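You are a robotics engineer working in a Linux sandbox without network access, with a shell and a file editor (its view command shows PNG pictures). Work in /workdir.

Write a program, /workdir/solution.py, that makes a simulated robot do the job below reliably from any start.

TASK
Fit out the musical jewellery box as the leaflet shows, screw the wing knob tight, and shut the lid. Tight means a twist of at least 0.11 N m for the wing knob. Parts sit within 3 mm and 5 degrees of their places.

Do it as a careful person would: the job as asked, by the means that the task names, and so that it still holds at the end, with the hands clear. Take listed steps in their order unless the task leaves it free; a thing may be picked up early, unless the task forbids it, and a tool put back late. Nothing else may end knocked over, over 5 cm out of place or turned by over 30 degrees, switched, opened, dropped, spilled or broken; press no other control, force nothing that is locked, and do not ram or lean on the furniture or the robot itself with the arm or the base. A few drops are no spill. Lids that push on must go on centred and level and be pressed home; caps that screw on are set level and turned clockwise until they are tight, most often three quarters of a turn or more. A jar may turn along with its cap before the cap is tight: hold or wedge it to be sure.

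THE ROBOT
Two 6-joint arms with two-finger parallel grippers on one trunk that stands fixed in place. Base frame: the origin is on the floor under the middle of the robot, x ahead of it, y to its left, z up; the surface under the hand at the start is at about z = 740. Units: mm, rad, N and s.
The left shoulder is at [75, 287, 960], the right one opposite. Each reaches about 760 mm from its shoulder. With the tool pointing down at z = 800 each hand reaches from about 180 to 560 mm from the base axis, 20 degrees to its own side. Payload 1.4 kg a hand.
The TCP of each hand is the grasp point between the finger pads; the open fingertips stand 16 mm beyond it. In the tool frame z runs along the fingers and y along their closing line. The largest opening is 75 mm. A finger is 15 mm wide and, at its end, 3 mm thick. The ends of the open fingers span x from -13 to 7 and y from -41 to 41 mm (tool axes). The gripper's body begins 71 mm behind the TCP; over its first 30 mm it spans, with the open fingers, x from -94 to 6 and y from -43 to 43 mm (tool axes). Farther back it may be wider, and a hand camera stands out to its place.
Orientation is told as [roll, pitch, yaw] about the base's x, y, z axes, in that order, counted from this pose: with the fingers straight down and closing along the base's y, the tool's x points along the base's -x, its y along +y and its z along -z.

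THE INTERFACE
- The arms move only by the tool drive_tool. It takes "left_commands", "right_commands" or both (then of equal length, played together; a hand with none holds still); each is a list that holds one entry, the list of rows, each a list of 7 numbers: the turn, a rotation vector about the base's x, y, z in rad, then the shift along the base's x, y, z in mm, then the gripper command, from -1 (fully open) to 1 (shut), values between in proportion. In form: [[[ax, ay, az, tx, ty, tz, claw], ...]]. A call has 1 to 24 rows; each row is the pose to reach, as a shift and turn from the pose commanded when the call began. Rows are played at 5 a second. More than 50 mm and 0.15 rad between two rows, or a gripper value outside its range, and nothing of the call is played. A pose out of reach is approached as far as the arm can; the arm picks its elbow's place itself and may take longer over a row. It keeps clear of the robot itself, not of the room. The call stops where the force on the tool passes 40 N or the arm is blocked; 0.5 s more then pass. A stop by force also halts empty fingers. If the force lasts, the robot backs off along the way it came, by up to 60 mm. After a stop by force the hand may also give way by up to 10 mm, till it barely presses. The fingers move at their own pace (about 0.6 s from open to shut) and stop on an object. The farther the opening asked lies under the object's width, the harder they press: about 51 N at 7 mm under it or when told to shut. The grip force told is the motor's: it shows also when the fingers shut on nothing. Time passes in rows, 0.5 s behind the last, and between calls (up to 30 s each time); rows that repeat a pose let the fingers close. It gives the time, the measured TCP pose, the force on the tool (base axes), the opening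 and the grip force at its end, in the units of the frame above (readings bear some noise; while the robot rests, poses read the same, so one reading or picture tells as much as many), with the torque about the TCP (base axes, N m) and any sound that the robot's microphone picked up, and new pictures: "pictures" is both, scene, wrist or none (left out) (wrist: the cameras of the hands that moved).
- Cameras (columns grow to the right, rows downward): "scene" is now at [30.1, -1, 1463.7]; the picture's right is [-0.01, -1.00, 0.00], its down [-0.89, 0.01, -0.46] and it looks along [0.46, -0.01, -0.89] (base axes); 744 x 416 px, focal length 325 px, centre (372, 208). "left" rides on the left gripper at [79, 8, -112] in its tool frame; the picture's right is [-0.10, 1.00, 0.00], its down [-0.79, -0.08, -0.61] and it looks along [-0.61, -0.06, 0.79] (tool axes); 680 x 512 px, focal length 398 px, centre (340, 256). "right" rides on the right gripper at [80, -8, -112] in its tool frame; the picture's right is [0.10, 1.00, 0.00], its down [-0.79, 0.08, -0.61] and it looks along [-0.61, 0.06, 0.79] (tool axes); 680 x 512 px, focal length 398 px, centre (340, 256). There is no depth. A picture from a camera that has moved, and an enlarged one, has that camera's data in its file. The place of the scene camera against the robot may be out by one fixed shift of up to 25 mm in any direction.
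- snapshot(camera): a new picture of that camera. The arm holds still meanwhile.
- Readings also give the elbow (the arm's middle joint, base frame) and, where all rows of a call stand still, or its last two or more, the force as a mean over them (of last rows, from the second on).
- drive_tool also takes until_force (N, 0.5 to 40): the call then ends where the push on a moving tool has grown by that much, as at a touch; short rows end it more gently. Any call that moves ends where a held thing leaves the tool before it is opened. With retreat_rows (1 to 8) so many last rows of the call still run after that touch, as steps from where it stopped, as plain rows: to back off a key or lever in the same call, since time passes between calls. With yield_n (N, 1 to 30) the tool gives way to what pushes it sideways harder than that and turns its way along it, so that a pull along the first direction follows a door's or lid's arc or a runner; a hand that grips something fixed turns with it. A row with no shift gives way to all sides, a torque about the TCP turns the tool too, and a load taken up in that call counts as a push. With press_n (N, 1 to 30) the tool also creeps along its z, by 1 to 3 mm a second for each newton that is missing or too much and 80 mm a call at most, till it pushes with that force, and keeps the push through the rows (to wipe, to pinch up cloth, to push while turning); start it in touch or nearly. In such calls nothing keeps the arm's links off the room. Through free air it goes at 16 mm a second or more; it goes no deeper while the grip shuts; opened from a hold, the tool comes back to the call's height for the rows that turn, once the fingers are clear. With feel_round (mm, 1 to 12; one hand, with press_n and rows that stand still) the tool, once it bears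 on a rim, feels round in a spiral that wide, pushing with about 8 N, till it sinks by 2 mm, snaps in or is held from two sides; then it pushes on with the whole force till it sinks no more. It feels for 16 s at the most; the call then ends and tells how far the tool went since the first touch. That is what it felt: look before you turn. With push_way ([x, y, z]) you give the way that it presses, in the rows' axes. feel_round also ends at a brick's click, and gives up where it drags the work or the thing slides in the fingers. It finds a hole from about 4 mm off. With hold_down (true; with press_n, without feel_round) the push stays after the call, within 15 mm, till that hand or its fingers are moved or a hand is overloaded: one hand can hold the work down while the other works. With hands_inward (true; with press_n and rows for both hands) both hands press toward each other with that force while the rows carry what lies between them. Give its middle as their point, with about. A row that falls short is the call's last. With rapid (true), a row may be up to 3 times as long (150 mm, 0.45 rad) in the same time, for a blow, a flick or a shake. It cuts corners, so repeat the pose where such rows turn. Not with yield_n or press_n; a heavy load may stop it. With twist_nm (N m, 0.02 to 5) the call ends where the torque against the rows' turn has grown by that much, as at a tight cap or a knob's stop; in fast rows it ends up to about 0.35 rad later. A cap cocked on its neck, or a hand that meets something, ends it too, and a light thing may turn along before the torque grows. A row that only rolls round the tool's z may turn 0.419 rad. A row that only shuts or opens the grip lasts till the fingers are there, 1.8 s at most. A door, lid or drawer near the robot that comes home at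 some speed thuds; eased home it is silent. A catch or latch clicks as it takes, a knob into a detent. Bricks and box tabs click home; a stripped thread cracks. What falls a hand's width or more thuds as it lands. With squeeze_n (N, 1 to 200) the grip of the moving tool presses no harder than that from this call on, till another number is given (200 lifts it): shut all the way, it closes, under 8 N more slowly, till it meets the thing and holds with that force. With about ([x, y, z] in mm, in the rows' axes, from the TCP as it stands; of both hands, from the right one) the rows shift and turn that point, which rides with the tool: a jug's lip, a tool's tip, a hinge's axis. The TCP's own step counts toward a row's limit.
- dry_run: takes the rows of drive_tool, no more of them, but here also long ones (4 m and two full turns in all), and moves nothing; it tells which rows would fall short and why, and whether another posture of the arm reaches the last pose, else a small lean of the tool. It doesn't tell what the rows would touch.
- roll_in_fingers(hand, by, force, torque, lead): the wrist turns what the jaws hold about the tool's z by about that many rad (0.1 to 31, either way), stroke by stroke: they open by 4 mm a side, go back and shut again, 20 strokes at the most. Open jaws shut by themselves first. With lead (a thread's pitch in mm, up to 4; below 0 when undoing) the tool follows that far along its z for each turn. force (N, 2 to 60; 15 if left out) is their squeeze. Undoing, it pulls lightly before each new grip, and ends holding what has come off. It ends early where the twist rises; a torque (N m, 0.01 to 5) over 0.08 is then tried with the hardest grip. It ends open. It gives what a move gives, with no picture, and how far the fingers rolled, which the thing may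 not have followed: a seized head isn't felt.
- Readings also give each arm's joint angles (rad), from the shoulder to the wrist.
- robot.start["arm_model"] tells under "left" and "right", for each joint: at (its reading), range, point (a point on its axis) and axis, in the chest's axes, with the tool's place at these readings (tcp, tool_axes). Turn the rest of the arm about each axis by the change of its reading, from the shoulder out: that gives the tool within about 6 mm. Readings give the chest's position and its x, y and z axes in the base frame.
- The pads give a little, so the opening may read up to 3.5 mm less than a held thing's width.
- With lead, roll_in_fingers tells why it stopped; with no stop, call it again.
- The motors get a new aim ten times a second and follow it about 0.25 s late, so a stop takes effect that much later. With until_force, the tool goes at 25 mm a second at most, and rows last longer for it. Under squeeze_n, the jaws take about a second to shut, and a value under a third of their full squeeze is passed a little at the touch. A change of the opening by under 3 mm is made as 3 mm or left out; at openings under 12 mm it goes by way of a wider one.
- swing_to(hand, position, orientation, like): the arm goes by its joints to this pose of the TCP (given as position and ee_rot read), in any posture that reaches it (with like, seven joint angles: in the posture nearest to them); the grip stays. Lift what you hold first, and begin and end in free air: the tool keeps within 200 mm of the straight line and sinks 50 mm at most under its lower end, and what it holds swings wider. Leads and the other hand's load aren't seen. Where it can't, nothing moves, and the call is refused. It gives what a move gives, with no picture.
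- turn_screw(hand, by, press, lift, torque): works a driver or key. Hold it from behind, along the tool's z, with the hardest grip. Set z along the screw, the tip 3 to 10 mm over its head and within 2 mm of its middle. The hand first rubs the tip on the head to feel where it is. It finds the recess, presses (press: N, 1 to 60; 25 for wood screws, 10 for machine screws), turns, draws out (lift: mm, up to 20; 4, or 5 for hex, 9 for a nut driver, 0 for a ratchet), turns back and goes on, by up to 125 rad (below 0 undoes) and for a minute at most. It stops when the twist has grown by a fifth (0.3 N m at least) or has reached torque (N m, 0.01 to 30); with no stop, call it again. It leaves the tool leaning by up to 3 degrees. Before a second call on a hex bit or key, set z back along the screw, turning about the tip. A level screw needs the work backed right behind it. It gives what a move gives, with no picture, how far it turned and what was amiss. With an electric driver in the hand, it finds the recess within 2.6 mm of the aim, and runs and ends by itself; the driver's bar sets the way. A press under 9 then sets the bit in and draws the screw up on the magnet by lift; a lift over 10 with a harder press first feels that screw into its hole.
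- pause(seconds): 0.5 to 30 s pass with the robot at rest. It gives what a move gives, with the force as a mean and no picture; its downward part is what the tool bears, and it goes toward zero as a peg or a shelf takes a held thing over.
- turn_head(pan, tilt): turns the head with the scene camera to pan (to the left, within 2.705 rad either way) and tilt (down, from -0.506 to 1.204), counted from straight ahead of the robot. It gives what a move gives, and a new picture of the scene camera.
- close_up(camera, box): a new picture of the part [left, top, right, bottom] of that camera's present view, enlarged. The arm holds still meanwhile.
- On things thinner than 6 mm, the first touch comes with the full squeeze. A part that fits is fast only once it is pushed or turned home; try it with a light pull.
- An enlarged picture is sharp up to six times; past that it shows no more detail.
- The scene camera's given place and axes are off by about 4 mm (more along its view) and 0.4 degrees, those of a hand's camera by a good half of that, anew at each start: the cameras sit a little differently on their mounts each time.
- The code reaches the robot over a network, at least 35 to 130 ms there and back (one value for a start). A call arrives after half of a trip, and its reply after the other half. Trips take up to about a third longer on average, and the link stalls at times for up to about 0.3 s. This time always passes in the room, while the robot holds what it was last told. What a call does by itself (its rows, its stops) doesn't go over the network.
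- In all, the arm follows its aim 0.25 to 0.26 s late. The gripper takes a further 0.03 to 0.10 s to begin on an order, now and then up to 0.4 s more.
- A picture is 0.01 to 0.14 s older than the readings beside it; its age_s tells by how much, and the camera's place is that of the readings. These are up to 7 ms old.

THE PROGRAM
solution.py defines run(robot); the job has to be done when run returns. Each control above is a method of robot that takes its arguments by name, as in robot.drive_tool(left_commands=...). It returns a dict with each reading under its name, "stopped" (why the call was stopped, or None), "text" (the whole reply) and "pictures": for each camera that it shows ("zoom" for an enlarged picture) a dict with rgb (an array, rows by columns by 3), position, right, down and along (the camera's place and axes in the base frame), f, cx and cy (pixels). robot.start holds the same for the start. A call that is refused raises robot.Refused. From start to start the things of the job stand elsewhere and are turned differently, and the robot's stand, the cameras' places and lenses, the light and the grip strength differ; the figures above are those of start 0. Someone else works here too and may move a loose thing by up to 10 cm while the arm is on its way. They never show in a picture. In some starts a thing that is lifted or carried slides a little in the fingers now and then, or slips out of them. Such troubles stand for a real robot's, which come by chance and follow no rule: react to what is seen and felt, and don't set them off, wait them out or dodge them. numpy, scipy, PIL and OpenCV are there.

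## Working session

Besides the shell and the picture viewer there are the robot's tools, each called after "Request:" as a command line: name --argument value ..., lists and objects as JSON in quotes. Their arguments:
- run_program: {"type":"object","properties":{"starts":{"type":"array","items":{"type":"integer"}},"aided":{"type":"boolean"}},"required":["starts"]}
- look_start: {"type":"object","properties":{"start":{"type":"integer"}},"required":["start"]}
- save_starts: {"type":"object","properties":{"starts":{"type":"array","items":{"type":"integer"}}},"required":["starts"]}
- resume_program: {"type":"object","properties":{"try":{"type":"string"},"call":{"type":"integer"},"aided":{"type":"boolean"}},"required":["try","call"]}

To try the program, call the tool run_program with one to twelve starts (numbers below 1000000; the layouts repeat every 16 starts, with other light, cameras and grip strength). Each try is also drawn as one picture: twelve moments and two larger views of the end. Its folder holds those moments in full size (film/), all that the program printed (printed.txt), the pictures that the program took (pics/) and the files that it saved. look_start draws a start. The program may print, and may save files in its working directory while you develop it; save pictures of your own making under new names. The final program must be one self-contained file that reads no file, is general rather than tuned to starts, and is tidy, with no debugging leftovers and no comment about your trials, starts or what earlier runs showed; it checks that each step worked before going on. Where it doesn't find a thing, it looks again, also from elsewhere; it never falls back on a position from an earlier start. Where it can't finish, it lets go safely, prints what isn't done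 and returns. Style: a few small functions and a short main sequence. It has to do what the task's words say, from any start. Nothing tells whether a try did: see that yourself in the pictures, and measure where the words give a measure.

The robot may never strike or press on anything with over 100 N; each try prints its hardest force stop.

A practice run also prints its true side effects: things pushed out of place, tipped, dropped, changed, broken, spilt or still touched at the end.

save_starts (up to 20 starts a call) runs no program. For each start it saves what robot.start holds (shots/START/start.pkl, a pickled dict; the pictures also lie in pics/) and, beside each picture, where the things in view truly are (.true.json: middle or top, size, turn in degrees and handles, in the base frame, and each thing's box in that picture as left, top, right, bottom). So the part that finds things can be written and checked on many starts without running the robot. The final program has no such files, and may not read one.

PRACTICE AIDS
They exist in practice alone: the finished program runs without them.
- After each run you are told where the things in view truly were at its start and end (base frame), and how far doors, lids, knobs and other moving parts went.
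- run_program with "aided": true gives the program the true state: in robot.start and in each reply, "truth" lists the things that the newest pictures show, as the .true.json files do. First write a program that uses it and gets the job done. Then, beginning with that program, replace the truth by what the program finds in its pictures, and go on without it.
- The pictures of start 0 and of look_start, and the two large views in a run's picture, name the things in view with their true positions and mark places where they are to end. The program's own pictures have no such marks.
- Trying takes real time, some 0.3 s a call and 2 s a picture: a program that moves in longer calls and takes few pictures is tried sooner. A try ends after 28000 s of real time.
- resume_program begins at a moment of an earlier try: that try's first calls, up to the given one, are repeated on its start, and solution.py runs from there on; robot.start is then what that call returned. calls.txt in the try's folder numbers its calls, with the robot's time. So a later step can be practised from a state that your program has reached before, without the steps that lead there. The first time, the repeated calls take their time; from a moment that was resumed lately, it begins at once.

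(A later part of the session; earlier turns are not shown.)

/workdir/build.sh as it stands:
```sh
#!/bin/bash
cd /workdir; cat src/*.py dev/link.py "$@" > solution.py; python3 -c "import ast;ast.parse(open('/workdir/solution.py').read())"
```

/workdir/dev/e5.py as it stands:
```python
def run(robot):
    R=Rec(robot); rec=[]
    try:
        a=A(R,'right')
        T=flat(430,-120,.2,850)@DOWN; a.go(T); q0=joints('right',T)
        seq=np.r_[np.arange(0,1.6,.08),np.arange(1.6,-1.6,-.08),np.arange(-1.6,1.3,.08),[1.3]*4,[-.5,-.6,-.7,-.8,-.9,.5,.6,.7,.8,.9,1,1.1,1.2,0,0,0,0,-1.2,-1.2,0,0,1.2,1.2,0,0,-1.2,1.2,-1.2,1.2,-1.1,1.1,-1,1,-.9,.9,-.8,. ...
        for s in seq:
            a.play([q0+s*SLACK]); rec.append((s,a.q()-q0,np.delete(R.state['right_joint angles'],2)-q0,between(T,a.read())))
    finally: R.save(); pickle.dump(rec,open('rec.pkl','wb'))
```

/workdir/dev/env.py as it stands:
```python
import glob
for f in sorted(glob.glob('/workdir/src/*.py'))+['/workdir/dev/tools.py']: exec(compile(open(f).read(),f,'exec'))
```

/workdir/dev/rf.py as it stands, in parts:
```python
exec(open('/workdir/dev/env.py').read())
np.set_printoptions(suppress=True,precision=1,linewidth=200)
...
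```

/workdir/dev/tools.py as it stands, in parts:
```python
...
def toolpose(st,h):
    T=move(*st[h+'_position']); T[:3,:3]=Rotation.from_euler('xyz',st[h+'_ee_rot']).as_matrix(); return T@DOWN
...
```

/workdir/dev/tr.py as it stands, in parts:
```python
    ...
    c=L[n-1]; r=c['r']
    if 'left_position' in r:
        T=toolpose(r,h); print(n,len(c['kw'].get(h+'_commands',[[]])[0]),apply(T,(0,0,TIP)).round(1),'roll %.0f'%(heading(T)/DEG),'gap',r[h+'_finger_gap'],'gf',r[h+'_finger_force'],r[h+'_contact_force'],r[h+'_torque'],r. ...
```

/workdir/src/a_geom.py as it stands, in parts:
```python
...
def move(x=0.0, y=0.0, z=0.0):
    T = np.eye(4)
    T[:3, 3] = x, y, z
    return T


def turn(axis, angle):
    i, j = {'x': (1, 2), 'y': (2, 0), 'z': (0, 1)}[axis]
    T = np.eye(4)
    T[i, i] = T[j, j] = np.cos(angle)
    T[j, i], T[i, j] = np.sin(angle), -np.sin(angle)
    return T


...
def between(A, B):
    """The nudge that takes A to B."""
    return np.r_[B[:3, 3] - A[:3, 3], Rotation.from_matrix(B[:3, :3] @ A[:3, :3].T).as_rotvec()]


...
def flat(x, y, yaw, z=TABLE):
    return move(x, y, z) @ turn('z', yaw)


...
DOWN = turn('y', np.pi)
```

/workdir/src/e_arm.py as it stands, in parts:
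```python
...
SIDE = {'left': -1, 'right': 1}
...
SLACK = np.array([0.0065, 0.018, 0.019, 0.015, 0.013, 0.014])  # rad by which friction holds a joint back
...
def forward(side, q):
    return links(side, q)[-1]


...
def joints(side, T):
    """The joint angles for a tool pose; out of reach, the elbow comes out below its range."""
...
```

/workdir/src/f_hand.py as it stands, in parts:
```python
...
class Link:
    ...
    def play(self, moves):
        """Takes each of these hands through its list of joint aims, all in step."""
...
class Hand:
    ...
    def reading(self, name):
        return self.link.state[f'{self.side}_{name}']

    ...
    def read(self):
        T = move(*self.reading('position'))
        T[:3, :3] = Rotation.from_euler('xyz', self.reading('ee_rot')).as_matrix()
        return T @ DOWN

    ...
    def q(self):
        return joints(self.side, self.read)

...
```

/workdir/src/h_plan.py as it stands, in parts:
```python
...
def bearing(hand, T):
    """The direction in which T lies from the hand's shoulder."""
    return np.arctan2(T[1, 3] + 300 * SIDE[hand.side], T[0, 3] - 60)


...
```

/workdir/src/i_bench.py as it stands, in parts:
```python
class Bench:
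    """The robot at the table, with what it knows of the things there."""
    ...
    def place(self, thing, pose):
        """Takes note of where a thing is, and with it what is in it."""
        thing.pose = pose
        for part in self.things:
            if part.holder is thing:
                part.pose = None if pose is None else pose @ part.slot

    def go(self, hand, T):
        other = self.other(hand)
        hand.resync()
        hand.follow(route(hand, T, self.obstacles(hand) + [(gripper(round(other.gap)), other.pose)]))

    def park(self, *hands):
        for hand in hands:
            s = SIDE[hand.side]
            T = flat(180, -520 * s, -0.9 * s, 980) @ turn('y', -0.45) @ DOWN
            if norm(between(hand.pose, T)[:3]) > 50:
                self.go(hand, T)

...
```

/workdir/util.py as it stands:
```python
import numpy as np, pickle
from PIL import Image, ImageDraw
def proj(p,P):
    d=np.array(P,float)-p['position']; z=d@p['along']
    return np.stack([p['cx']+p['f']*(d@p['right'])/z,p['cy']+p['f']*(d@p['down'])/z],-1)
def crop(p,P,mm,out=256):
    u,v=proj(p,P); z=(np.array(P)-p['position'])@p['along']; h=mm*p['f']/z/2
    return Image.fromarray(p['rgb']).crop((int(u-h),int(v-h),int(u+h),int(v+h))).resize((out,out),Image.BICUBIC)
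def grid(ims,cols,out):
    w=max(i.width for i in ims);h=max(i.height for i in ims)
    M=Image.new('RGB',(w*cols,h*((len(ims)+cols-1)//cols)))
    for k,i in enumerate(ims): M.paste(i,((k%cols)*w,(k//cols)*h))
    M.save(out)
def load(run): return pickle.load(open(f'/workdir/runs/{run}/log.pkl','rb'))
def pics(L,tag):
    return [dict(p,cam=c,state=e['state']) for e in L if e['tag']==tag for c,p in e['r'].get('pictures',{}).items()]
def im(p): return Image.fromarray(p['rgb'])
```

```bash
cd /workdir && cat dev/tools.py; cat dev/_blob.py | cut -c1-200; cat runs/031_start9/notes.txt | head; cat runs/031_start9/printed.txt | head -20; ls shots
```

```text
import sys,glob,pickle,os,time
sys.path.insert(0,'/workdir')
from PIL import Image, ImageDraw
from util import grid,load,pics
def overlay(view,items,scale=1,color=None):
    img=cv2.resize(view.rgb,None,fx=scale,fy=scale,interpolation=cv2.INTER_CUBIC).copy()
    for shape,T in items:
        _,_,uv,nm=outline(view,shape,T)
        if not len(uv): continue
        off,w=match_edges(view,uv,nm,2)
        for p,o,ww in zip(uv,off,w):
            c=color or ((0,255,0) if ww>0.2 and abs(o)<1 else (255,0,255))
            cv2.circle(img,tuple(np.round(((p+.5)*scale-.5)*16).astype(int).tolist()),12,c,-1,cv2.LINE_AA,4)
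    return Image.fromarray(img)
def toolpose(st,h):
    T=move(*st[h+'_position']); T[:3,:3]=Rotation.from_euler('xyz',st[h+'_ee_rot']).as_matrix(); return T@DOWN
def calibrate(build,par,free,groups,rounds=(4,3,3,2,2),step=2.0,crease=35,spread=(50,50,50,.2,.2,.2)):
    """groups: list of [views,T]; refines the named dimensions together with the poses"""
    from scipy.optimize import least_squares
    par=dict(par)
    for reach in rounds:
        S=Shape(build(**par),step,crease); obs=[]
        for g in groups:
            if len(g)==2: g+=[g[1].copy(),spread]
            g[1]=refine(g[0],S,g[1],g[3],(reach,reach),prior=g[2])[0]
            o=[]
            for v in g[0]:
                idx,_,uv,nm=outline(v,S,g[1])
                if not len(uv): continue
                off,w=match_edges(v,uv,nm,reach); o.append((v,idx,uv+nm*off[:,None],nm,np.sqrt(w)))
            obs.append(o)
        def res(x):
            C=np.vstack(build(**{**par,**dict(zip(free,x))})); P=C[S.ends[:,0]]*(1-S.share)+C[S.ends[:,1]]*S.share
            out=[(x[:len(free)]-x0[:len(free)])*0.5]
            for k,(g,o) in enumerate(zip(groups,obs)):
                d=x[len(free)+6*k:][:6]; T=nudge(g[1],d); out.append(np.repeat(between(g[2],T)/np.array(g[3])/10,100))
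                out+=[((v.project(apply(T,P[idx]))-q)*nm).sum(1)*w for v,idx,q,nm,w in o]
            return np.concatenate(out)
        x0=np.r_[[par[f] for f in free],np.zeros(6*len(groups))]
        s=least_squares(res,x0,loss='cauchy',f_scale=0.25*reach,max_nfev=8,x_scale='jac')
        par.update(zip(free,s.x))
        for k,g in enumerate(groups): g[1]=nudge(g[1],s.x[len(free)+6*k:][:6])
    print({k:round(float(v),2) for k,v in par.items()},'rms',np.median(np.abs(s.fun)).round(2))
    return par
np.set_printoptions(suppress=True,linewidth=200,precision=2)
def dd(d): return np.r_[d[:3],d[3:]/DEG].round(2)

def note(*a): pass

def refit(run,k):
    F=pickle.load(open(f'/workdir/runs/{run}/fits.pkl','rb'))[k]; rgb=cv2.imdecode(F['rgb'],1); P=F['pose']
    v=View(dict(rgb=rgb,f=F['f'],cx=F['centre'][0]+.5,cy=F['centre'][1]+.5,position=P[:3,3],right=P[:3,0],down=P[:3,1],along=P[:3,2]))
    v.mask=np.unpackbits(F['mask'])[:v.mask.size].reshape(v.mask.shape)>0; v.blockers=[(Shape(b,50),M,m) for b,M,m in F['blockers']]
    return v,F
FIRST=1
BLOB='eJzNWHtUVNUaP7zVTPOFGr5SUzPDLBMrdJ9EYcnUpDma4wMamRnOkWFmmAdvdfIJNL6PD0Qz01ompl41wlD3ya7aNcWbEISmmOBVQgSJruQtucPM2cd1vmG4dBete/cfsn7f7/ft/fu+OXuffbT5bto7mHKORdwIu5eek4XZfU2sWcPZA/XWeGNKcHSMwaQJjr
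0 0s CHECKPOINT 1 67
0 0s STEP fit the short divider
0 0s way short divider 2.46 [('right', 10, 5.1, 25.1, 0), ('right', 10, 5.1, 12.1, 0)]
7 141s sight rack 0.59 [-3.0 2.8 -0.5 0.4 0.2 -0.1]
9 144s sight short divider 0.74 [-3.3 2.5 1.1 -0.0 -0.4 0.2]
14 150s seize 4.10 5.10
17 154s held 0.60 [-0.7 0.1 0.2 0.1 -0.3 0.0]
17 154s way short divider 2.02 [('right', False, 5.1, 0, 0), ('right', 10, 5.1, 12.1, 0)]
20 159s held 0.76 [0.3 -0.1 -0.3 0.4 0.2 0.0]
20 159s sight box 0.68 [-0.2 3.0 -1.9 -0.2 0.2 -0.4]
a move was cut short: stopped in row 5 (right hand): the held thing left the tool; the commanded pose is now the measured one
no hand can move the cover
no hand can move the cover
no hand can move the cover
the box is not where it was
the box is not where it was
the box is not where it was
left: ['fit the cover', 'fit the wing knob', 'screw the wing knob tight']
0
1
10
11
12
13
14
15
2
3
4
5
6
7
8
9
```

```bash
cd /workdir && cat > dev/e16.py <<'EOF'

def run(robot):
    b=Bench(robot); b.park(*b.hands); h=b.hands[1]; out={}
    T=flat(430,-100,bearing(h,move(430,-100)),900)@turn('y',-0.3)@DOWN
    b.go(h,T)
    def step(a,n=1):
        h.link.play({h:[a]*n}); return np.r_[joints(h.side,h.aim),h.q,h.reading('joint angles'),h.reading('contact_force')]
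    a0=h.q.copy(); step(a0)
    for j in (1,2,3):
        rec=[]
        for k in [*range(0,22),*range(22,-22,-1),*range(-22,8)]:
            a=a0.copy(); a[j]+=0.002*k; rec.append(step(a))
        out[j]=np.array(rec); step(a0)
    rng=np.random.default_rng(0); D=[]
    for mode in range(3):
        for k in range(14):
            g=a0+rng.normal(size=6)*0.008
            amps=np.linspace(1.7,0.5,20)
            if mode==0: rows=[g+SLACK*A*(-1)**i for i,A in enumerate(amps)]
            if mode==1: rows=[g+SLACK*A*(-1)**(i//2) for i,A in enumerate(amps)]
            if mode==2: rows=[g+SLACK*A*(-1)**i for i,A in enumerate(amps*1.5)]
            h.link.play({h:rows+[g]}); D.append(np.r_[mode,h.q-g,between(h.place(g),h.pose)])
    out['D']=np.array(D); pickle.dump(out,open('e.pkl','wb'))
EOF
./build.sh dev/e16.py
```

```text
(no output)
```

Request:
run_program --starts '[2]'

```text
start 2: the program ran to its end; ended at 518 s after 367 calls; force stops 0; side effects: none; picture: runs/032_start2/film.png
truly, at the start (base frame, mm): jewellery box middle [425.0, -41.0, 757.0], turned -88.0 degrees; long divider middle [414.0, 207.0, 761.0], turned 13.0 degrees; short divider middle [424.0, 164.0, 761.0], turned 13.0 degrees; short divider middle [435.0, 120.0, 761.0], turned 13.0 degrees; music movement middle [305.0, -213.0, 757.0], turned 91.0 degrees; movement cover middle [362.0, 321.0, 756.0], turned 17.0 degrees; ring roll middle [429.0, -362.0, 757.0], turned 102.0 degrees; ring roll middle [295.0, -87.0, 757.0], turned 134.0 degrees; ring roll middle [552.0, -398.0, 757.0], turned -102.0 degrees; watch pillow middle [551.0, -228.0, 757.0], turned -64.0 degrees; watch pillow middle [244.0, -414.0, 757.0], turned -33.0 degrees; earring pad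 middle [388.0, -273.0, 755.0], turned -169.0 degrees; divider rack middle [424.0, 164.0, 748.0], turned -77.0 degrees; parts rest middle [386.0, 328.0, 747.0], turned 17.0 degrees; jewellery box glass lid middle [560.0, -36.0, 753.0], turned to 180.0 degrees (shut 0.0, open 180.0); leaflet middle [734.0, -55.0, 873.0], turned -90.0 degrees
truly, at the end (base frame, mm): jewellery box middle [425.0, -41.0, 757.0], turned -88.0 degrees; long divider middle [414.0, 207.0, 761.0], turned 13.0 degrees; short divider middle [424.0, 164.0, 761.0], turned 13.0 degrees; short divider middle [435.0, 120.0, 761.0], turned 13.0 degrees; music movement middle [305.0, -213.0, 757.0], turned 91.0 degrees; movement cover middle [362.0, 321.0, 756.0], turned 17.0 degrees; ring roll middle [429.0, -362.0, 757.0], turned 102.0 degrees; ring roll middle [295.0, -87.0, 757.0], turned 134.0 degrees; ring roll middle [552.0, -398.0, 757.0], turned -102.0 degrees; watch pillow middle [551.0, -228.0, 757.0], turned -64.0 degrees; earring pad middle [388.0, -273.0, 755.0], turned -169.0 degrees; wing knob middle [573.0, 260.0, 746.0], turned -16.0 degrees; jewellery box glass lid middle [560.0, -36.0, 753.0], turned to 180.0 degrees (shut 0.0, open 180.0); card drawer middle [338.0, 504.0, 755.0], turned -87.0 degrees; card drawer middle [338.0, 615.0, 755.0], turned -94.0 degrees; divider rack middle [424.0, 164.0, 748.0], turned -77.0 degrees
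truly, parts that move: jewellery box glass lid turns from 0 (shut) to 180 (open) degrees: 180 at the start, 180 to 180 on the way, 180 at the end
```

```bash
cd /workdir && cat > /tmp/p.py <<'EOF'
import pickle,numpy as np,cv2
np.set_printoptions(suppress=True,precision=1,linewidth=200)
o=pickle.load(open('runs/032_start2/e.pkl','rb'))
img=np.full((460,1380,3),255,np.uint8)
cols=[(0,0,0),(255,0,0),(0,160,0),(0,0,255),(200,0,200),(0,180,180)]
for k,j in enumerate((1,2,3)):
    R=o[j]; x=(R[:,j]-R[0,j])*1e3
    cv2.line(img,(k*460+30,430),(k*460+430,30),(200,200,200))
    for i in range(6):
        y=(R[:,6+i]-R[0,i])*1e3
        P=np.c_[k*460+230+4*x,230-4*y].astype(np.int32); cv2.polylines(img,[P],False,cols[i],1)
        if i==j:
            for p in P: cv2.circle(img,tuple(p.tolist()),2,cols[i],-1)
cv2.imwrite('/tmp/a.png',img)
D=o['D']; D[:,1:7]*=1e3; D[:,10:]*=57.3; print(D)
EOF
python3 /tmp/p.py
```

```text
[[  0.   -1.   -2.6  -2.4  -4.   -2.1  -1.    1.7   0.8   1.8   0.3  -0.4   0. ]
 [  0.   -2.   -8.   -0.2  -2.7  -6.   -3.8   1.    0.6   3.4   0.5  -0.4   0.2]
 [  0.   -1.1   1.2  -1.1  -8.5  -5.   -4.8   2.    1.2   0.1   0.4  -0.3   0.3]
 [  0.   -2.2   1.4  -7.4  -3.4  -5.   -3.6   2.7   1.2   1.5   0.4  -0.4   0.2]
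 [  0.   -1.8   6.2  -7.6  -5.   -6.4  -5.2   2.6   1.6  -0.2   0.4  -0.2   0.3]
 [  0.   -1.8   7.1  -6.2  -4.3  -7.6  -5.5   2.    1.4  -1.    0.4  -0.    0.3]
 [  0.   -2.6   5.2  -1.9  -2.8  -3.9  -1.3   1.    0.   -1.5   0.2   0.1  -0. ]
 [  0.   -2.1  -6.6  12.6 -11.8  -6.2  -4.5  -0.4  -0.3  -0.5   0.4  -0.2   0.2]
 [  0.   -0.3  -5.9  -5.4  -1.4  -3.7  -1.4   1.8   1.5   3.9   0.5  -0.5   0.1]
 [  0.   -0.1   2.5  -6.1  -6.6  -5.   -2.7   2.5   2.1   0.9   0.5  -0.4   0.2]
 [  0.   -3.6   1.1   3.5  -3.2  -7.7  -4.7  -0.1  -0.5  -1.3   0.3   0.2   0.2]
 [  0.   -2.3  -2.2   4.3  -0.1  -2.9  -7.   -0.6  -1.2  -0.3  -0.    0.1   0.3]
 [  0.   -2.6  -8.3   2.4  -3.3  -6.5  -7.1   0.7  -0.    2.7   0.5  -0.3   0.4]
 [  0.   -0.8  -3.7  -4.7  -4.1  -3.7  -3.1   2.2   1.4   2.9   0.5  -0.6   0.2]
 [  1.   -0.2   4.4  -2.3   1.7   0.2   1.5   0.   -0.1  -1.2  -0.1   0.2  -0.1]
 [  1.    0.5   0.7   4.2  -1.1  -1.4   0.6  -1.1  -0.1  -1.4  -0.    0.2   0. ]
 [  1.    0.3  -4.6   5.5  -1.3  -0.4   2.1  -1.1  -0.2   0.3   0.1   0.   -0.1]
 [  1.   -0.9   0.3   4.3   0.2  -2.4  -2.3  -1.1  -0.7  -1.3  -0.1   0.3   0.1]
 [  1.    1.2  -1.    0.8   3.9   0.9  -0.5  -1.1  -0.2   0.1  -0.2   0.2   0.1]
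 [  1.    0.4   2.6   3.9  -1.5  -2.6  -1.6  -1.1   0.   -2.   -0.    0.3   0.2]
 [  1.    1.8   3.9  -3.1  -1.8  -1.   -0.5   0.5   1.3  -0.7   0.1  -0.    0.1]
 [  1.    1.8   2.5   1.8  -0.7   0.7   2.   -0.8   0.4  -1.5  -0.1   0.2  -0. ]
 [  1.    1.8  -1.8   0.9  -0.7   1.    2.   -0.3   0.6   0.5   0.   -0.1  -0. ]
 [  1.   -0.4   1.8   1.5  -2.2  -2.9  -2.4  -0.1   0.2  -1.    0.1   0.1   0.2]
 [  1.   -1.5  -0.4   1.9  -1.7  -2.9  -1.   -0.   -0.2  -0.3   0.1   0.1   0. ]
 [  1.    0.1   1.2   7.4  -3.4  -1.3   1.2  -1.4  -0.4  -2.4  -0.1   0.3  -0. ]
 [  1.   -0.8   5.1   9.4  -1.9  -3.7  -2.7  -2.3  -1.1  -4.6  -0.2   0.7   0.2]
 [  1.    1.1   3.    3.2  -3.5  -1.7   2.2  -0.7   0.6  -2.    0.    0.2  -0. ]
 [  2.   -1.4   8.    5.7  -5.8  -1.1   1.7  -0.6  -0.7  -4.5  -0.1   0.4  -0.2]
 [  2.   -0.1   3.5   5.8   0.4  -1.5  -1.1  -1.8  -0.8  -3.   -0.2   0.5   0.1]
 [  2.    0.8   6.1   7.6  -3.7  -0.3  -0.2  -1.7  -0.5  -4.4  -0.3   0.5   0.1]
 [  2.   -0.6   7.    8.2  -4.3   0.8   1.5  -1.5  -1.2  -4.9  -0.3   0.5  -0.1]
 [  2.    0.4   1.8  -2.2   3.9  -0.6   1.9  -0.5   0.1  -0.2  -0.    0.2  -0.1]
 [  2.    1.8   4.1  11.2  -3.   -1.1   0.9  -3.   -0.5  -4.7  -0.3   0.7   0.1]
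 [  2.   -0.2   6.5   5.3   1.   -1.9  -0.3  -2.   -0.9  -4.1  -0.3   0.7   0. ]
 [  2.   -1.   -1.6   2.3   1.4  -2.7  -1.6  -0.8  -0.5  -0.    0.    0.2   0.1]
 [  2.   -0.5   2.4   9.7  -4.3  -2.6  -1.7  -1.8  -0.8  -3.5  -0.1   0.5   0.1]
 [  2.   -3.9  -0.5   7.5  -0.3  -1.7  -0.8  -1.2  -2.2  -1.8  -0.1   0.4  -0.2]
 [  2.    1.2   3.9   8.1  -2.5  -0.4  -0.   -2.   -0.5  -3.8  -0.2   0.5   0.1]
 [  2.    0.2   5.4  10.2  -5.1  -2.5  -1.2  -2.   -0.5  -4.9  -0.2   0.6   0.1]
 [  2.    3.1   0.9  11.4  -5.4  -1.7  -0.2  -2.6   0.3  -3.3  -0.1   0.4   0.2]
 [  2.    2.8   3.8   7.5  -2.4  -0.3  -1.8  -2.3   0.1  -3.5  -0.3   0.4   0.3]]
```

View /tmp/a.png

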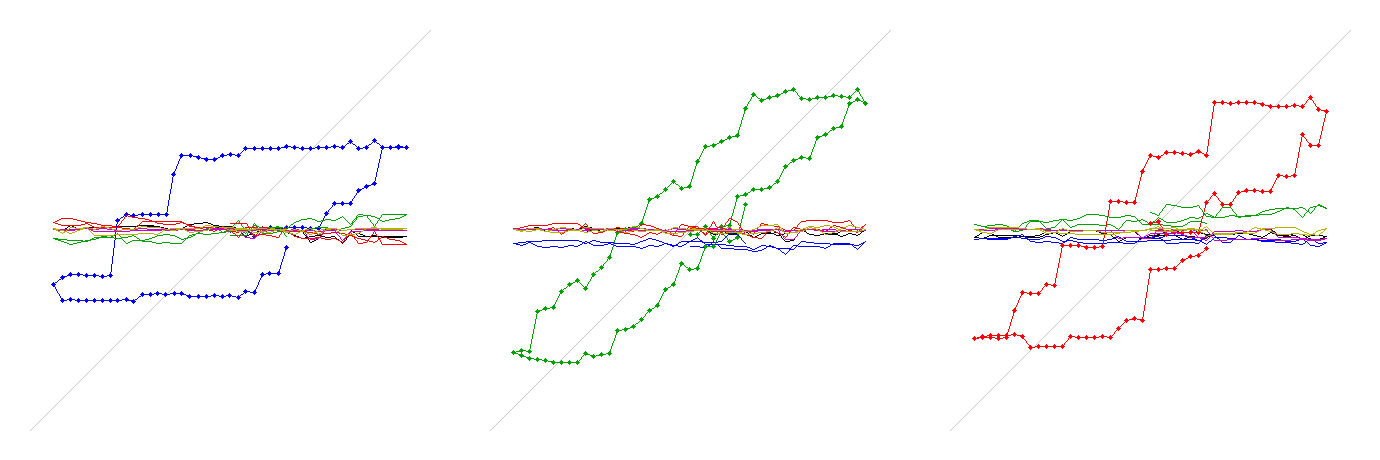

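```bash
cd /workdir && for r in runs/029_start* runs/030_start*; do echo == $r; grep -E "TROUBLE|STOPPED" $r/notes.txt | cut -c1-120 | head -8; done; grep -E "STEP|over|lower|ring " runs/030_start9/notes.txt | cut -c1-110 | head -70
```

```text
== runs/029_start0
== runs/029_start1
== runs/029_start12
== runs/029_start13
== runs/029_start14
== runs/029_start15
== runs/029_start2
== runs/029_start3
== runs/030_start1
254 395s TROUBLE the fingers missed the wing knob
299 470s STOPPED stopped in row 1 (right hand): the held thing left the tool; the commanded pose is now the measured one
300 470s TROUBLE a move was cut short: stopped in row 1 (right hand): the held thing left the tool; the commanded pose i
783 1232s STOPPED stopped in row 7 (left hand): the force on the tool passed its limit at 40 N (the readings are from af
784 1232s TROUBLE a move was cut short: stopped in row 7 (left hand): the force on the tool passed its limit at 40 N (th
785 1234s STOPPED stopped in row 7 (left hand): the force on the tool passed its limit at 40 N (the readings are from af
786 1234s TROUBLE a move was cut short: stopped in row 7 (left hand): the force on the tool passed its limit at 40 N (th
787 1237s STOPPED stopped in row 13 (left hand): the force on the tool passed its limit at 40 N (the readings are from a
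== runs/030_start2
249 413s TROUBLE the cover does not go in
273 464s TROUBLE the cover does not go in
563 939s TROUBLE the ring roll is not where it was
847 1411s TROUBLE the pillow does not go in
994 1706s STOPPED stopped in row 6 (left hand): the held thing left the tool; the commanded pose is now the measured one
995 1706s TROUBLE a move was cut short: stopped in row 6 (left hand): the held thing left the tool; the commanded pose i
1004 1726s TROUBLE the box is not where it was
1018 1738s TROUBLE the box is not to be seen
== runs/030_start7
229 371s TROUBLE the cover does not go in
256 426s TROUBLE the cover does not go in
282 467s TROUBLE the wing knob is not where it was
421 725s STOPPED stopped in row 4 (right hand): the held thing left the tool; the commanded pose is now the measured one
422 725s TROUBLE a move was cut short: stopped in row 4 (right hand): the held thing left the tool; the commanded pose i
447 769s STOPPED stopped in row 5 (right hand): the held thing left the tool; the commanded pose is now the measured one
448 769s TROUBLE a move was cut short: stopped in row 5 (right hand): the held thing left the tool; the commanded pose i
473 810s STOPPED stopped in row 3 (right hand): the held thing left the tool; the commanded pose is now the measured one
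== runs/030_start9
111 210s TROUBLE the short divider does not go in
178 317s TROUBLE the short divider does not go in
215 369s STOPPED stopped in row 5 (right hand): the held thing left the tool; the commanded pose is now the measured one
216 369s TROUBLE a move was cut short: stopped in row 5 (right hand): the held thing left the tool; the commanded pose i
360 622s TROUBLE the fingers missed the wing knob
378 649s TROUBLE the fingers missed the wing knob
732 1252s TROUBLE the wing knob does not get tight
1028 1740s TROUBLE the wing knob does not get tight
0 0s STEP fit the long divider
51 93s over 0 [0.3 0.0 1.5 0.1 0.1 0.1]
52 94s lower [0.7, -1.9, 1.7] [0.2 0.0 28.4 0.0 -0.1 0.2]
53 96s lower [0.5, -2.5, 1.7] [0.4 0.3 24.7 -0.2 -0.2 0.1]
54 98s lower [-3.7, 3.2, 1.2] [1.0 -1.1 25.2 -0.6 -0.5 -0.0]
55 102s ring 0.80 [1.4, -1.0, -0.1] [-1.1 -0.3 20.5 0.2 0.1 -0.1]
56 104s lower [0.2, -0.4, 1.2] [1.3 -0.1 18.2 0.0 -0.1 0.1]
57 108s ring 1.30 [2.8, -2.7, 0.2] [-1.2 -0.5 14.0 0.3 0.1 -0.1]
58 110s lower [0.3, 0.1, 0.3] [0.3 0.7 11.8 0.2 0.1 0.2]
59 114s ring 1.80 [3.3, -3.3, -0.1] [-0.8 -0.2 6.6 0.4 0.1 -0.1]
60 116s lower [1.4, -1.4, 1.0] [0.2 0.6 2.5 0.1 -0.0 0.1]
61 117s lower [-3.5, 2.1, 0.3] [-0.1 0.5 0.2 0.0 -0.1 0.1]
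67 122s STEP fit the short divider
97 170s over 0 [0.4 0.4 0.1 -0.0 -0.0 0.0]
98 172s lower [0.6, 0.9, 6.9] [-2.3 -0.3 27.5 -0.1 0.4 0.0]
99 173s lower [-0.4, 0.3, 7.6] [-2.1 -0.7 27.4 -0.2 0.2 -0.1]
100 178s ring 0.80 [2.4, 1.2, 2.9] [-1.9 -0.5 28.3 -0.1 0.2 -0.1]
101 179s lower [-0.6, 0.0, 7.3] [-2.2 -0.2 27.6 -0.1 0.2 0.0]
102 184s ring 1.30 [2.6, 1.1, 3.9] [-2.3 0.1 28.1 -0.2 0.4 -0.0]
103 185s lower [-1.6, -1.9, 7.6] [-2.0 -0.7 27.4 -0.1 0.4 0.2]
104 190s ring 1.80 [2.7, 0.9, 4.1] [-2.3 0.4 28.1 -0.1 0.2 0.0]
105 191s lower [0.4, -0.2, 6.8] [-2.1 -0.3 27.5 -0.1 0.2 0.0]
106 196s ring 2.40 [2.4, 0.6, 3.4] [-2.5 -0.1 28.0 -0.3 0.3 -0.2]
107 197s lower [0.7, 1.0, 8.6] [-2.1 -1.1 27.3 -0.2 0.4 0.1]
108 202s ring 3.00 [3.4, 0.4, 4.5] [-2.8 -0.1 28.0 -0.4 0.3 -0.3]
109 203s lower [-1.0, -1.2, 6.0] [-2.3 -1.4 27.3 -0.1 0.5 0.4]
110 208s ring 3.60 [2.5, 0.8, 4.4] [-3.1 -0.7 27.9 -0.6 0.4 -0.6]
111 210s lower [-0.1, -0.8, 7.7] [-2.9 -1.6 27.4 -0.4 0.5 0.1]
124 225s over 0 [0.2 -0.4 -0.6 -0.1 0.1 -0.1]
125 227s lower [-0.4, 0.4, 1.6] [-0.2 -0.4 23.4 -0.1 0.1 -0.1]
126 228s lower [-0.5, -0.4, 1.5] [-1.0 -0.8 17.5 0.0 0.1 -0.1]
127 230s lower [-0.3, -0.3, 1.2] [-0.1 -0.1 12.5 0.0 0.1 -0.1]
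128 232s lower [0.3, -0.6, 2.5] [-0.0 -0.0 7.1 0.0 -0.0 -0.1]
129 233s lower [-0.3, -0.3, 0.8] [0.1 -0.5 2.2 0.0 -0.2 -0.1]
130 234s lower [-3.0, -2.0, 3.5] [0.4 -0.0 0.6 0.2 -0.0 -0.1]
136 240s STEP fit the short divider
165 280s over 0 [0.2 0.2 -0.6 0.0 0.0 0.1]
166 281s lower [0.7, -0.3, 7.7] [-1.7 -0.1 26.9 0.0 -0.0 0.1]
167 286s ring 0.80 [2.1, 1.1, 3.4] [-1.6 -0.3 27.3 -0.0 0.2 0.1]
168 287s lower [-1.6, -1.6, 7.7] [-1.5 -0.3 26.7 -0.1 0.2 0.1]
169 292s ring 1.30 [2.1, 1.8, 4.5] [-2.0 0.2 27.4 -0.1 0.2 -0.1]
170 293s lower [-2.6, -0.2, 7.3] [-0.9 -1.4 26.3 -0.1 0.2 0.2]
171 298s ring 1.80 [0.9, 0.6, 3.8] [-1.9 -0.3 27.0 -0.1 0.3 -0.1]
172 299s lower [-1.8, -0.3, 7.7] [-1.0 -1.3 26.5 -0.1 0.3 0.2]
173 304s ring 2.40 [3.0, 1.5, 4.3] [-2.2 -0.9 27.1 -0.2 0.3 -0.3]
174 305s lower [-2.1, -0.6, 6.4] [-1.5 -1.7 26.4 -0.2 0.3 0.4]
175 310s ring 3.00 [1.0, 1.4, 4.4] [-2.6 -1.7 27.1 -0.5 0.2 -0.2]
176 311s lower [-0.5, 1.0, 7.7] [-2.2 -2.1 26.4 -0.4 0.3 0.2]
177 316s ring 3.60 [2.3, 0.6, 4.7] [-3.6 -3.2 27.0 -0.4 0.2 -0.6]
178 317s lower [-3.5, -2.4, 5.6] [-2.9 -3.3 26.5 -0.3 0.4 0.4]
189 331s over 0 [-0.2 -0.4 -0.6 -0.0 -0.0 0.0]
190 333s lower [-0.9, 0.3, 0.9] [-0.0 -0.5 23.7 -0.2 0.1 -0.0]
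191 335s lower [0.4, 0.4, 1.0] [0.2 -0.9 18.0 -0.1 0.2 -0.1]
192 336s lower [0.3, 0.3, 2.3] [-0.3 -0.5 13.6 0.0 -0.2 -0.1]
193 338s lower [-2.4, -0.9, 1.5] [-0.0 -0.5 9.2 0.0 -0.1 -0.1]
194 340s lower [0.3, -0.1, 1.6] [-0.1 0.4 4.6 -0.0 0.0 0.0]
195 341s lower [-0.1, -0.1, 2.2] [-0.0 -0.2 -0.8 -0.0 0.0 0.0]
201 346s STEP fit the movement
265 451s over 0 [-0.2 -0.3 -0.5 -0.1 0.2 0.1]
266 453s lower [0.1, -0.6, 0.9] [-0.5 -0.2 23.8 -0.0 -0.1 0.1]
267 455s lower [-0.9, -0.6, 1.5] [2.1 0.8 18.6 0.2 -0.5 -0.0]
268 456s lower [-0.1, -0.4, 0.4] [-0.2 -0.5 13.6 0.1 -0.2 -0.0]
269 458s lower [-3.5, -1.5, 2.6] [1.8 0.5 10.9 0.2 -0.6 0.0]
270 460s lower [-2.5, -1.1, 3.9] [1.7 0.5 10.7 0.2 -0.6 0.0]
271 464s ring 0.80 [4.7, 0.8, 3.7] [1.8 0.8 11.4 0.2 -0.6 -0.1]
272 466s lower [-1.6, -0.5, 4.6] [1.8 0.2 10.7 0.2 -0.6 0.0]
273 470s ring 1.30 [4.1, 1.0, 4.6] [1.5 0.5 11.4 0.2 -0.5 -0.2]
274 472s lower [-3.5, -1.8, 3.4] [1.7 -0.4 10.5 0.2 -0.5 0.1]
275 476s ring 1.80 [2.8, 0.2, 3.6] [0.8 0.6 11.3 0.1 -0.2 -0.5]
276 478s lower [4.0, 0.9, 7.9] [1.1 0.1 10.7 0.1 -0.2 0.1]
```

```bash
cd /workdir && cat > dev/e16.py <<'EOF'

def run(robot):
    b=Bench(robot); b.park(*b.hands); h=b.hands[1]; out={}
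    T=flat(430,-100,bearing(h,move(430,-100)),900)@turn('y',-0.3)@DOWN
    b.go(h,T); a0=h.q.copy(); rng=np.random.default_rng(0); D=[]
    for k in range(330):
        q=h.q; j=k%3+1; js=[j,(0,4,5)[k%3]]
        A=np.zeros(6)
        for i in js: A[i]=SLACK[i]*rng.uniform(0.8,3.2)*(np.sign(a0[i]-q[i]) if rng.random()<0.8 else rng.choice([-1,1]))
        h.link.play({h:[q+A,q]}); D.append(np.r_[A,h.q-q,h.reading('joint angles')])
    out['D']=np.array(D); pickle.dump(out,open('e.pkl','wb'))
EOF
./build.sh dev/e16.py
```

```text
(no output)
```

Request:
run_program --starts '[2]'

```text
start 2: the program ran to its end; ended at 334 s after 335 calls; force stops 0; side effects: none; picture: runs/033_start2/film.png
truly, at the start (base frame, mm): jewellery box middle [425.0, -41.0, 757.0], turned -88.0 degrees; long divider middle [414.0, 207.0, 761.0], turned 13.0 degrees; short divider middle [424.0, 164.0, 761.0], turned 13.0 degrees; short divider middle [435.0, 120.0, 761.0], turned 13.0 degrees; music movement middle [305.0, -213.0, 757.0], turned 91.0 degrees; movement cover middle [362.0, 321.0, 756.0], turned 17.0 degrees; ring roll middle [429.0, -362.0, 757.0], turned 102.0 degrees; ring roll middle [295.0, -87.0, 757.0], turned 134.0 degrees; ring roll middle [552.0, -398.0, 757.0], turned -102.0 degrees; watch pillow middle [551.0, -228.0, 757.0], turned -64.0 degrees; watch pillow middle [244.0, -414.0, 757.0], turned -33.0 degrees; earring pad middle [388.0, -273.0, 755.0], turned -169.0 degrees; divider rack middle [424.0, 164.0, 748.0], turned -77.0 degrees; parts rest middle [386.0, 328.0, 747.0], turned 17.0 degrees; jewellery box glass lid middle [560.0, -36.0, 753.0], turned to 180.0 degrees (shut 0.0, open 180.0); leaflet middle [734.0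, -55.0, 873.0], turned -90.0 degrees
truly, at the end (base frame, mm): jewellery box middle [425.0, -41.0, 757.0], turned -88.0 degrees; long divider middle [414.0, 207.0, 761.0], turned 13.0 degrees; short divider middle [424.0, 164.0, 761.0], turned 13.0 degrees; short divider middle [435.0, 120.0, 761.0], turned 13.0 degrees; music movement middle [305.0, -213.0, 757.0], turned 91.0 degrees; movement cover middle [362.0, 321.0, 756.0], turned 17.0 degrees; ring roll middle [429.0, -362.0, 757.0], turned 102.0 degrees; ring roll middle [295.0, -87.0, 757.0], turned 134.0 degrees; ring roll middle [552.0, -398.0, 757.0], turned -102.0 degrees; watch pillow middle [551.0, -228.0, 757.0], turned -64.0 degrees; earring pad middle [388.0, -273.0, 755.0], turned -169.0 degrees; wing knob middle [573.0, 260.0, 746.0], turned -16.0 degrees; jewellery box glass lid middle [560.0, -36.0, 753.0], turned to 180.0 degrees (shut 0.0, open 180.0); card drawer middle [338.0, 504.0, 755.0], turned -87.0 degrees; card drawer middle [338.0, 615.0, 755.0], turned -94.0 degrees; divider rack middle [424.0, 164.0, 748.0], turned -77.0 degrees
truly, parts that move: jewellery box glass lid turns from 0 (shut) to 180 (open) degrees: 180 at the start, 180 to 180 on the way, 180 at the end
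```

```bash
cd /workdir && cat > /tmp/p.py <<'EOF'
import pickle,numpy as np,cv2,sys
np.set_printoptions(suppress=True,precision=1,linewidth=200)
D=pickle.load(open(f'runs/{sys.argv[1]}/e.pkl','rb'))['D']*1e3
img=np.full((800,1380,3),255,np.uint8)
for j in range(6):
    ox,oy=(j%3)*460+230,(j//3)*400+200
    cv2.line(img,(ox-220,oy),(ox+220,oy),(200,200,200)); cv2.line(img,(ox,oy-190),(ox,oy+190),(200,200,200))
    for t in range(-60,61,10): cv2.line(img,(ox+int(3.4*t),oy-3),(ox+int(3.4*t),oy+3),(0,0,0))
    for t in range(-20,21,5): cv2.line(img,(ox-3,oy+9*t),(ox+3,oy+9*t),(0,0,0))
    cv2.putText(img,'j%d'%j,(ox-200,oy-150),0,1,(0,0,0))
    for r in D: cv2.circle(img,(int(ox+3.4*r[j]),int(oy-9*r[6+j])),2,(255,0,0),-1)
cv2.imwrite('/tmp/a.png',img)
EOF
python3 /tmp/p.py 033_start2
```

```text
(no output)
```

View /tmp/a.png

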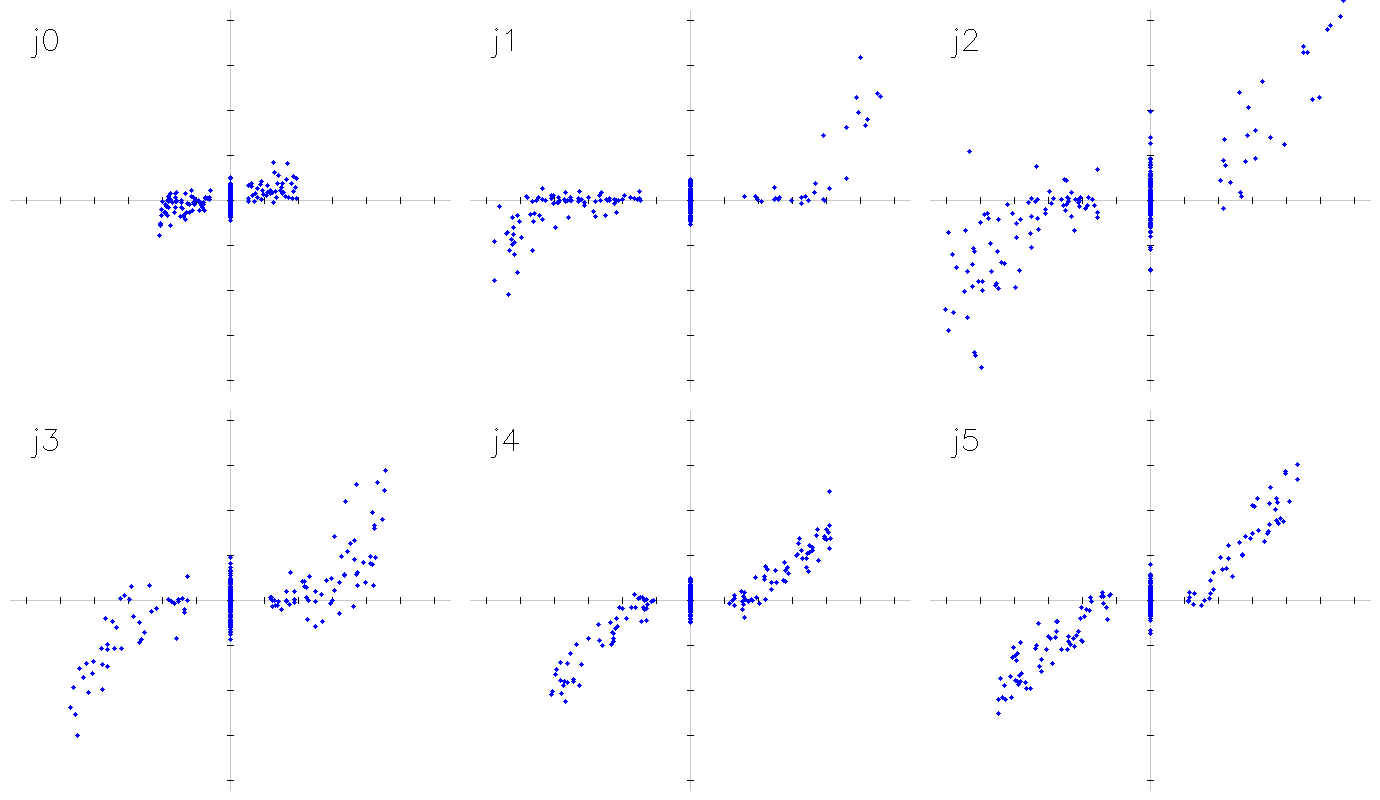

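```bash
cd /workdir && cat > /tmp/q.py <<'EOF'
exec(open('/workdir/dev/env.py').read())
np.set_printoptions(suppress=True,precision=1,linewidth=200)
L=pickle.load(open('runs/033_start2/log.pkl','rb'))[5:]
Q=np.array([joints('right',toolpose(c['r'],'right')) for c in L]); R=np.array([c['r']['right_joint angles'] for c in L]); P=np.array([c['r']['right_position'] for c in L]);E=np.array([c['r']['right_ee_rot'] for c in L])
for i in range(14): print(Q[i]*1e3,R[i]*1e3,P[i].round(2),E[i]*1e3)
R6=R[:,[0,1,3,4,5,6]]
print('diff std',np.std(Q-R6,0)*1e3,np.mean(Q-R6,0)*1e3)
FK=np.array([between(forward('right',r),toolpose(c['r'],'right')) for r,c in zip(R6,L)]); print(FK.mean(0),(FK.std(0)*(1,1,1,1e3,1e3,1e3)).round(2).tolist())
print([repr(L[3]['r'][k]) for k in ('right_position','right_ee_rot','right_joint angles','right_elbow')])
QL=np.array([c['r']['left_joint angles'] for c in L]); print(QL.std(0)*1e3, np.array([c['r']['left_position'] for c in L]).std(0),np.array([c['r']['left_ee_rot'] for c in L]).std(0)*1e3)
EOF
python3 /tmp/q.py
```

```text
Traceback (most recent call last):
  File "/tmp/q.py", line 3, in <module>
    L=pickle.load(open('runs/033_start2/log.pkl','rb'))[5:]
                  ~~~~^^^^^^^^^^^^^^^^^^^^^^^^^^^^^^^^
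FileNotFoundError: [Errno 2] No such file or directory: 'runs/033_start2/log.pkl'
```

```bash
cd /workdir && cat > /tmp/q.py <<'EOF'
exec(open('/workdir/dev/env.py').read())
np.set_printoptions(suppress=True,precision=1,linewidth=200)
R=pickle.load(open('runs/032_start2/e.pkl','rb'))[1]
for r in R[:10]: print(r[6:12]*1e3,r[12:19]*1e3)
print('std of difference',np.std(R[:,6:12]-R[:,[12,13,15,16,17,18]],0)*1e3, np.mean(R[:,6:12]-R[:,[12,13,15,16,17,18]],0)*1e3)
D=pickle.load(open('runs/033_start2/e.pkl','rb'))['D']; J=D[:,[12,13,15,16,17,18]]; D[1:,6:12]=np.diff(J,axis=0)
for j in range(6): print(j,np.std(D[1:][D[1:,j]==0,6+j])*1e3)
os.makedirs('runs/tmp',exist_ok=True); pickle.dump(dict(D=D),open('runs/tmp/e.pkl','wb'))
L=[c for c in pickle.load(open('runs/030_start2/log.pkl','rb')) if 'left_position' in c['r']]
print([repr(L[30]['r'][k]) for k in ('right_position','right_ee_rot','right_joint angles','right_elbow')])
for c in L[30:40]: print(c['name'],c['r']['right_position'],c['r']['right_ee_rot'],c['r']['right_joint angles'],c['r']['right_elbow'])
for h in SIDE:
    d=np.array([joints(h,toolpose(c['r'],h))-np.array(c['r'][h+'_joint angles'])[[0,1,3,4,5,6]] for c in L])*1e3; print(h,np.median(d,0),np.median(abs(d-np.median(d,0)),0)*1.48)
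EOF
python3 /tmp/q.py; python3 /tmp/p.py tmp
```

```text
[ 499.9  484.4 1530.4  824.8 1572.6    5.6] [ 499.  483.    0. 1531.  824. 1573.    5.]
[ 499.4  484.4 1530.5  824.8 1572.4    5.1] [ 499.  483.    0. 1531.  824. 1573.    5.]
[ 499.4  484.4 1530.5  824.8 1572.4    5.1] [ 499.  483.    0. 1531.  824. 1573.    5.]
[ 500.1  482.8 1533.4  821.4 1572.6    5.8] [ 501.  483.    0. 1531.  824. 1573.    5.]
[ 500.1  484.8 1531.   823.8 1572.6    5.8] [ 501.  483.    0. 1532.  824. 1573.    5.]
[ 499.8  485.1 1531.1  823.5 1572.5    5.5] [ 499.  483.    0. 1532.  824. 1573.    5.]
[ 499.9  484.7 1531.6  823.3 1572.6    5.6] [ 499.  483.    0. 1532.  824. 1573.    5.]
[ 499.2  485.2 1531.7  822.7 1572.4    5. ] [ 499.  483.    0. 1532.  822. 1573.    5.]
[ 499.8  485.1 1531.3  823.1 1572.5    5.5] [ 499.  485.    0. 1532.  824. 1573.    5.]
[ 499.2  485.2 1531.7  822.7 1572.4    5. ] [ 499.  485.    0. 1532.  822. 1573.    5.]
std of difference [0.8 0.9 1.4 1.2 0.4 0.6] [ 0.3  0.3  0.2 -0.4 -0.5  0.4]
0 1.1763773358763927
1 0.45841534452848975
2 1.4213314410816797
3 0.661517614665734
4 0.6655084703856431
5 0.8757843262048862
['[171.0, -538.3, 985.0]', '[0.016, -0.501, -0.899]', '[-1.189, -0.319, 0.0, 2.103, 0.878, 1.419, -0.257]', '[37.1, -242.0, 1211.3]']
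drive_tool [171.0, -538.3, 985.0] [0.016, -0.501, -0.899] [-1.189, -0.319, 0.0, 2.103, 0.878, 1.419, -0.257] [37.1, -242.0, 1211.3]
drive_tool [170.9, -538.3, 985.0] [0.016, -0.501, -0.899] [-1.189, -0.319, 0.0, 2.103, 0.878, 1.419, -0.257] [37.1, -242.0, 1211.3]
drive_tool [170.9, -538.2, 985.0] [0.016, -0.501, -0.899] [-1.189, -0.319, 0.0, 2.103, 0.878, 1.419, -0.257] [37.1, -242.0, 1211.3]
drive_tool [170.9, -538.2, 985.0] [0.016, -0.501, -0.899] [-1.19, -0.319, 0.0, 2.103, 0.878, 1.419, -0.257] [37.1, -242.0, 1211.3]
drive_tool [170.9, -538.2, 984.9] [0.016, -0.501, -0.899] [-1.19, -0.319, 0.0, 2.103, 0.878, 1.419, -0.257] [37.1, -242.0, 1211.3]
drive_tool [170.8, -538.1, 984.8] [0.016, -0.501, -0.899] [-1.19, -0.319, 0.0, 2.103, 0.878, 1.417, -0.257] [37.1, -242.0, 1211.3]
drive_tool [170.8, -538.1, 984.8] [0.016, -0.501, -0.899] [-1.19, -0.319, 0.0, 2.103, 0.878, 1.417, -0.257] [37.1, -242.0, 1211.3]
drive_tool [170.8, -537.9, 984.6] [0.016, -0.501, -0.899] [-1.19, -0.319, 0.0, 2.105, 0.878, 1.417, -0.257] [37.1, -241.0, 1211.1]
drive_tool [170.8, -537.9, 984.5] [0.016, -0.501, -0.899] [-1.19, -0.319, 0.0, 2.105, 0.878, 1.417, -0.257] [37.1, -241.0, 1211.1]
drive_tool [170.8, -537.8, 984.5] [0.016, -0.501, -0.899] [-1.19, -0.319, 0.0, 2.105, 0.878, 1.417, -0.257] [37.1, -241.0, 1211.1]
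left [ 0.2 -0.2  0.5 -0.2  0.3  0.4] [0.8 0.9 1.1 1.1 0.8 1. ]
right [-0.   0.2  0.  -0.   0.1 -0. ] [0.8 0.9 1.2 1.2 0.8 1. ]
```

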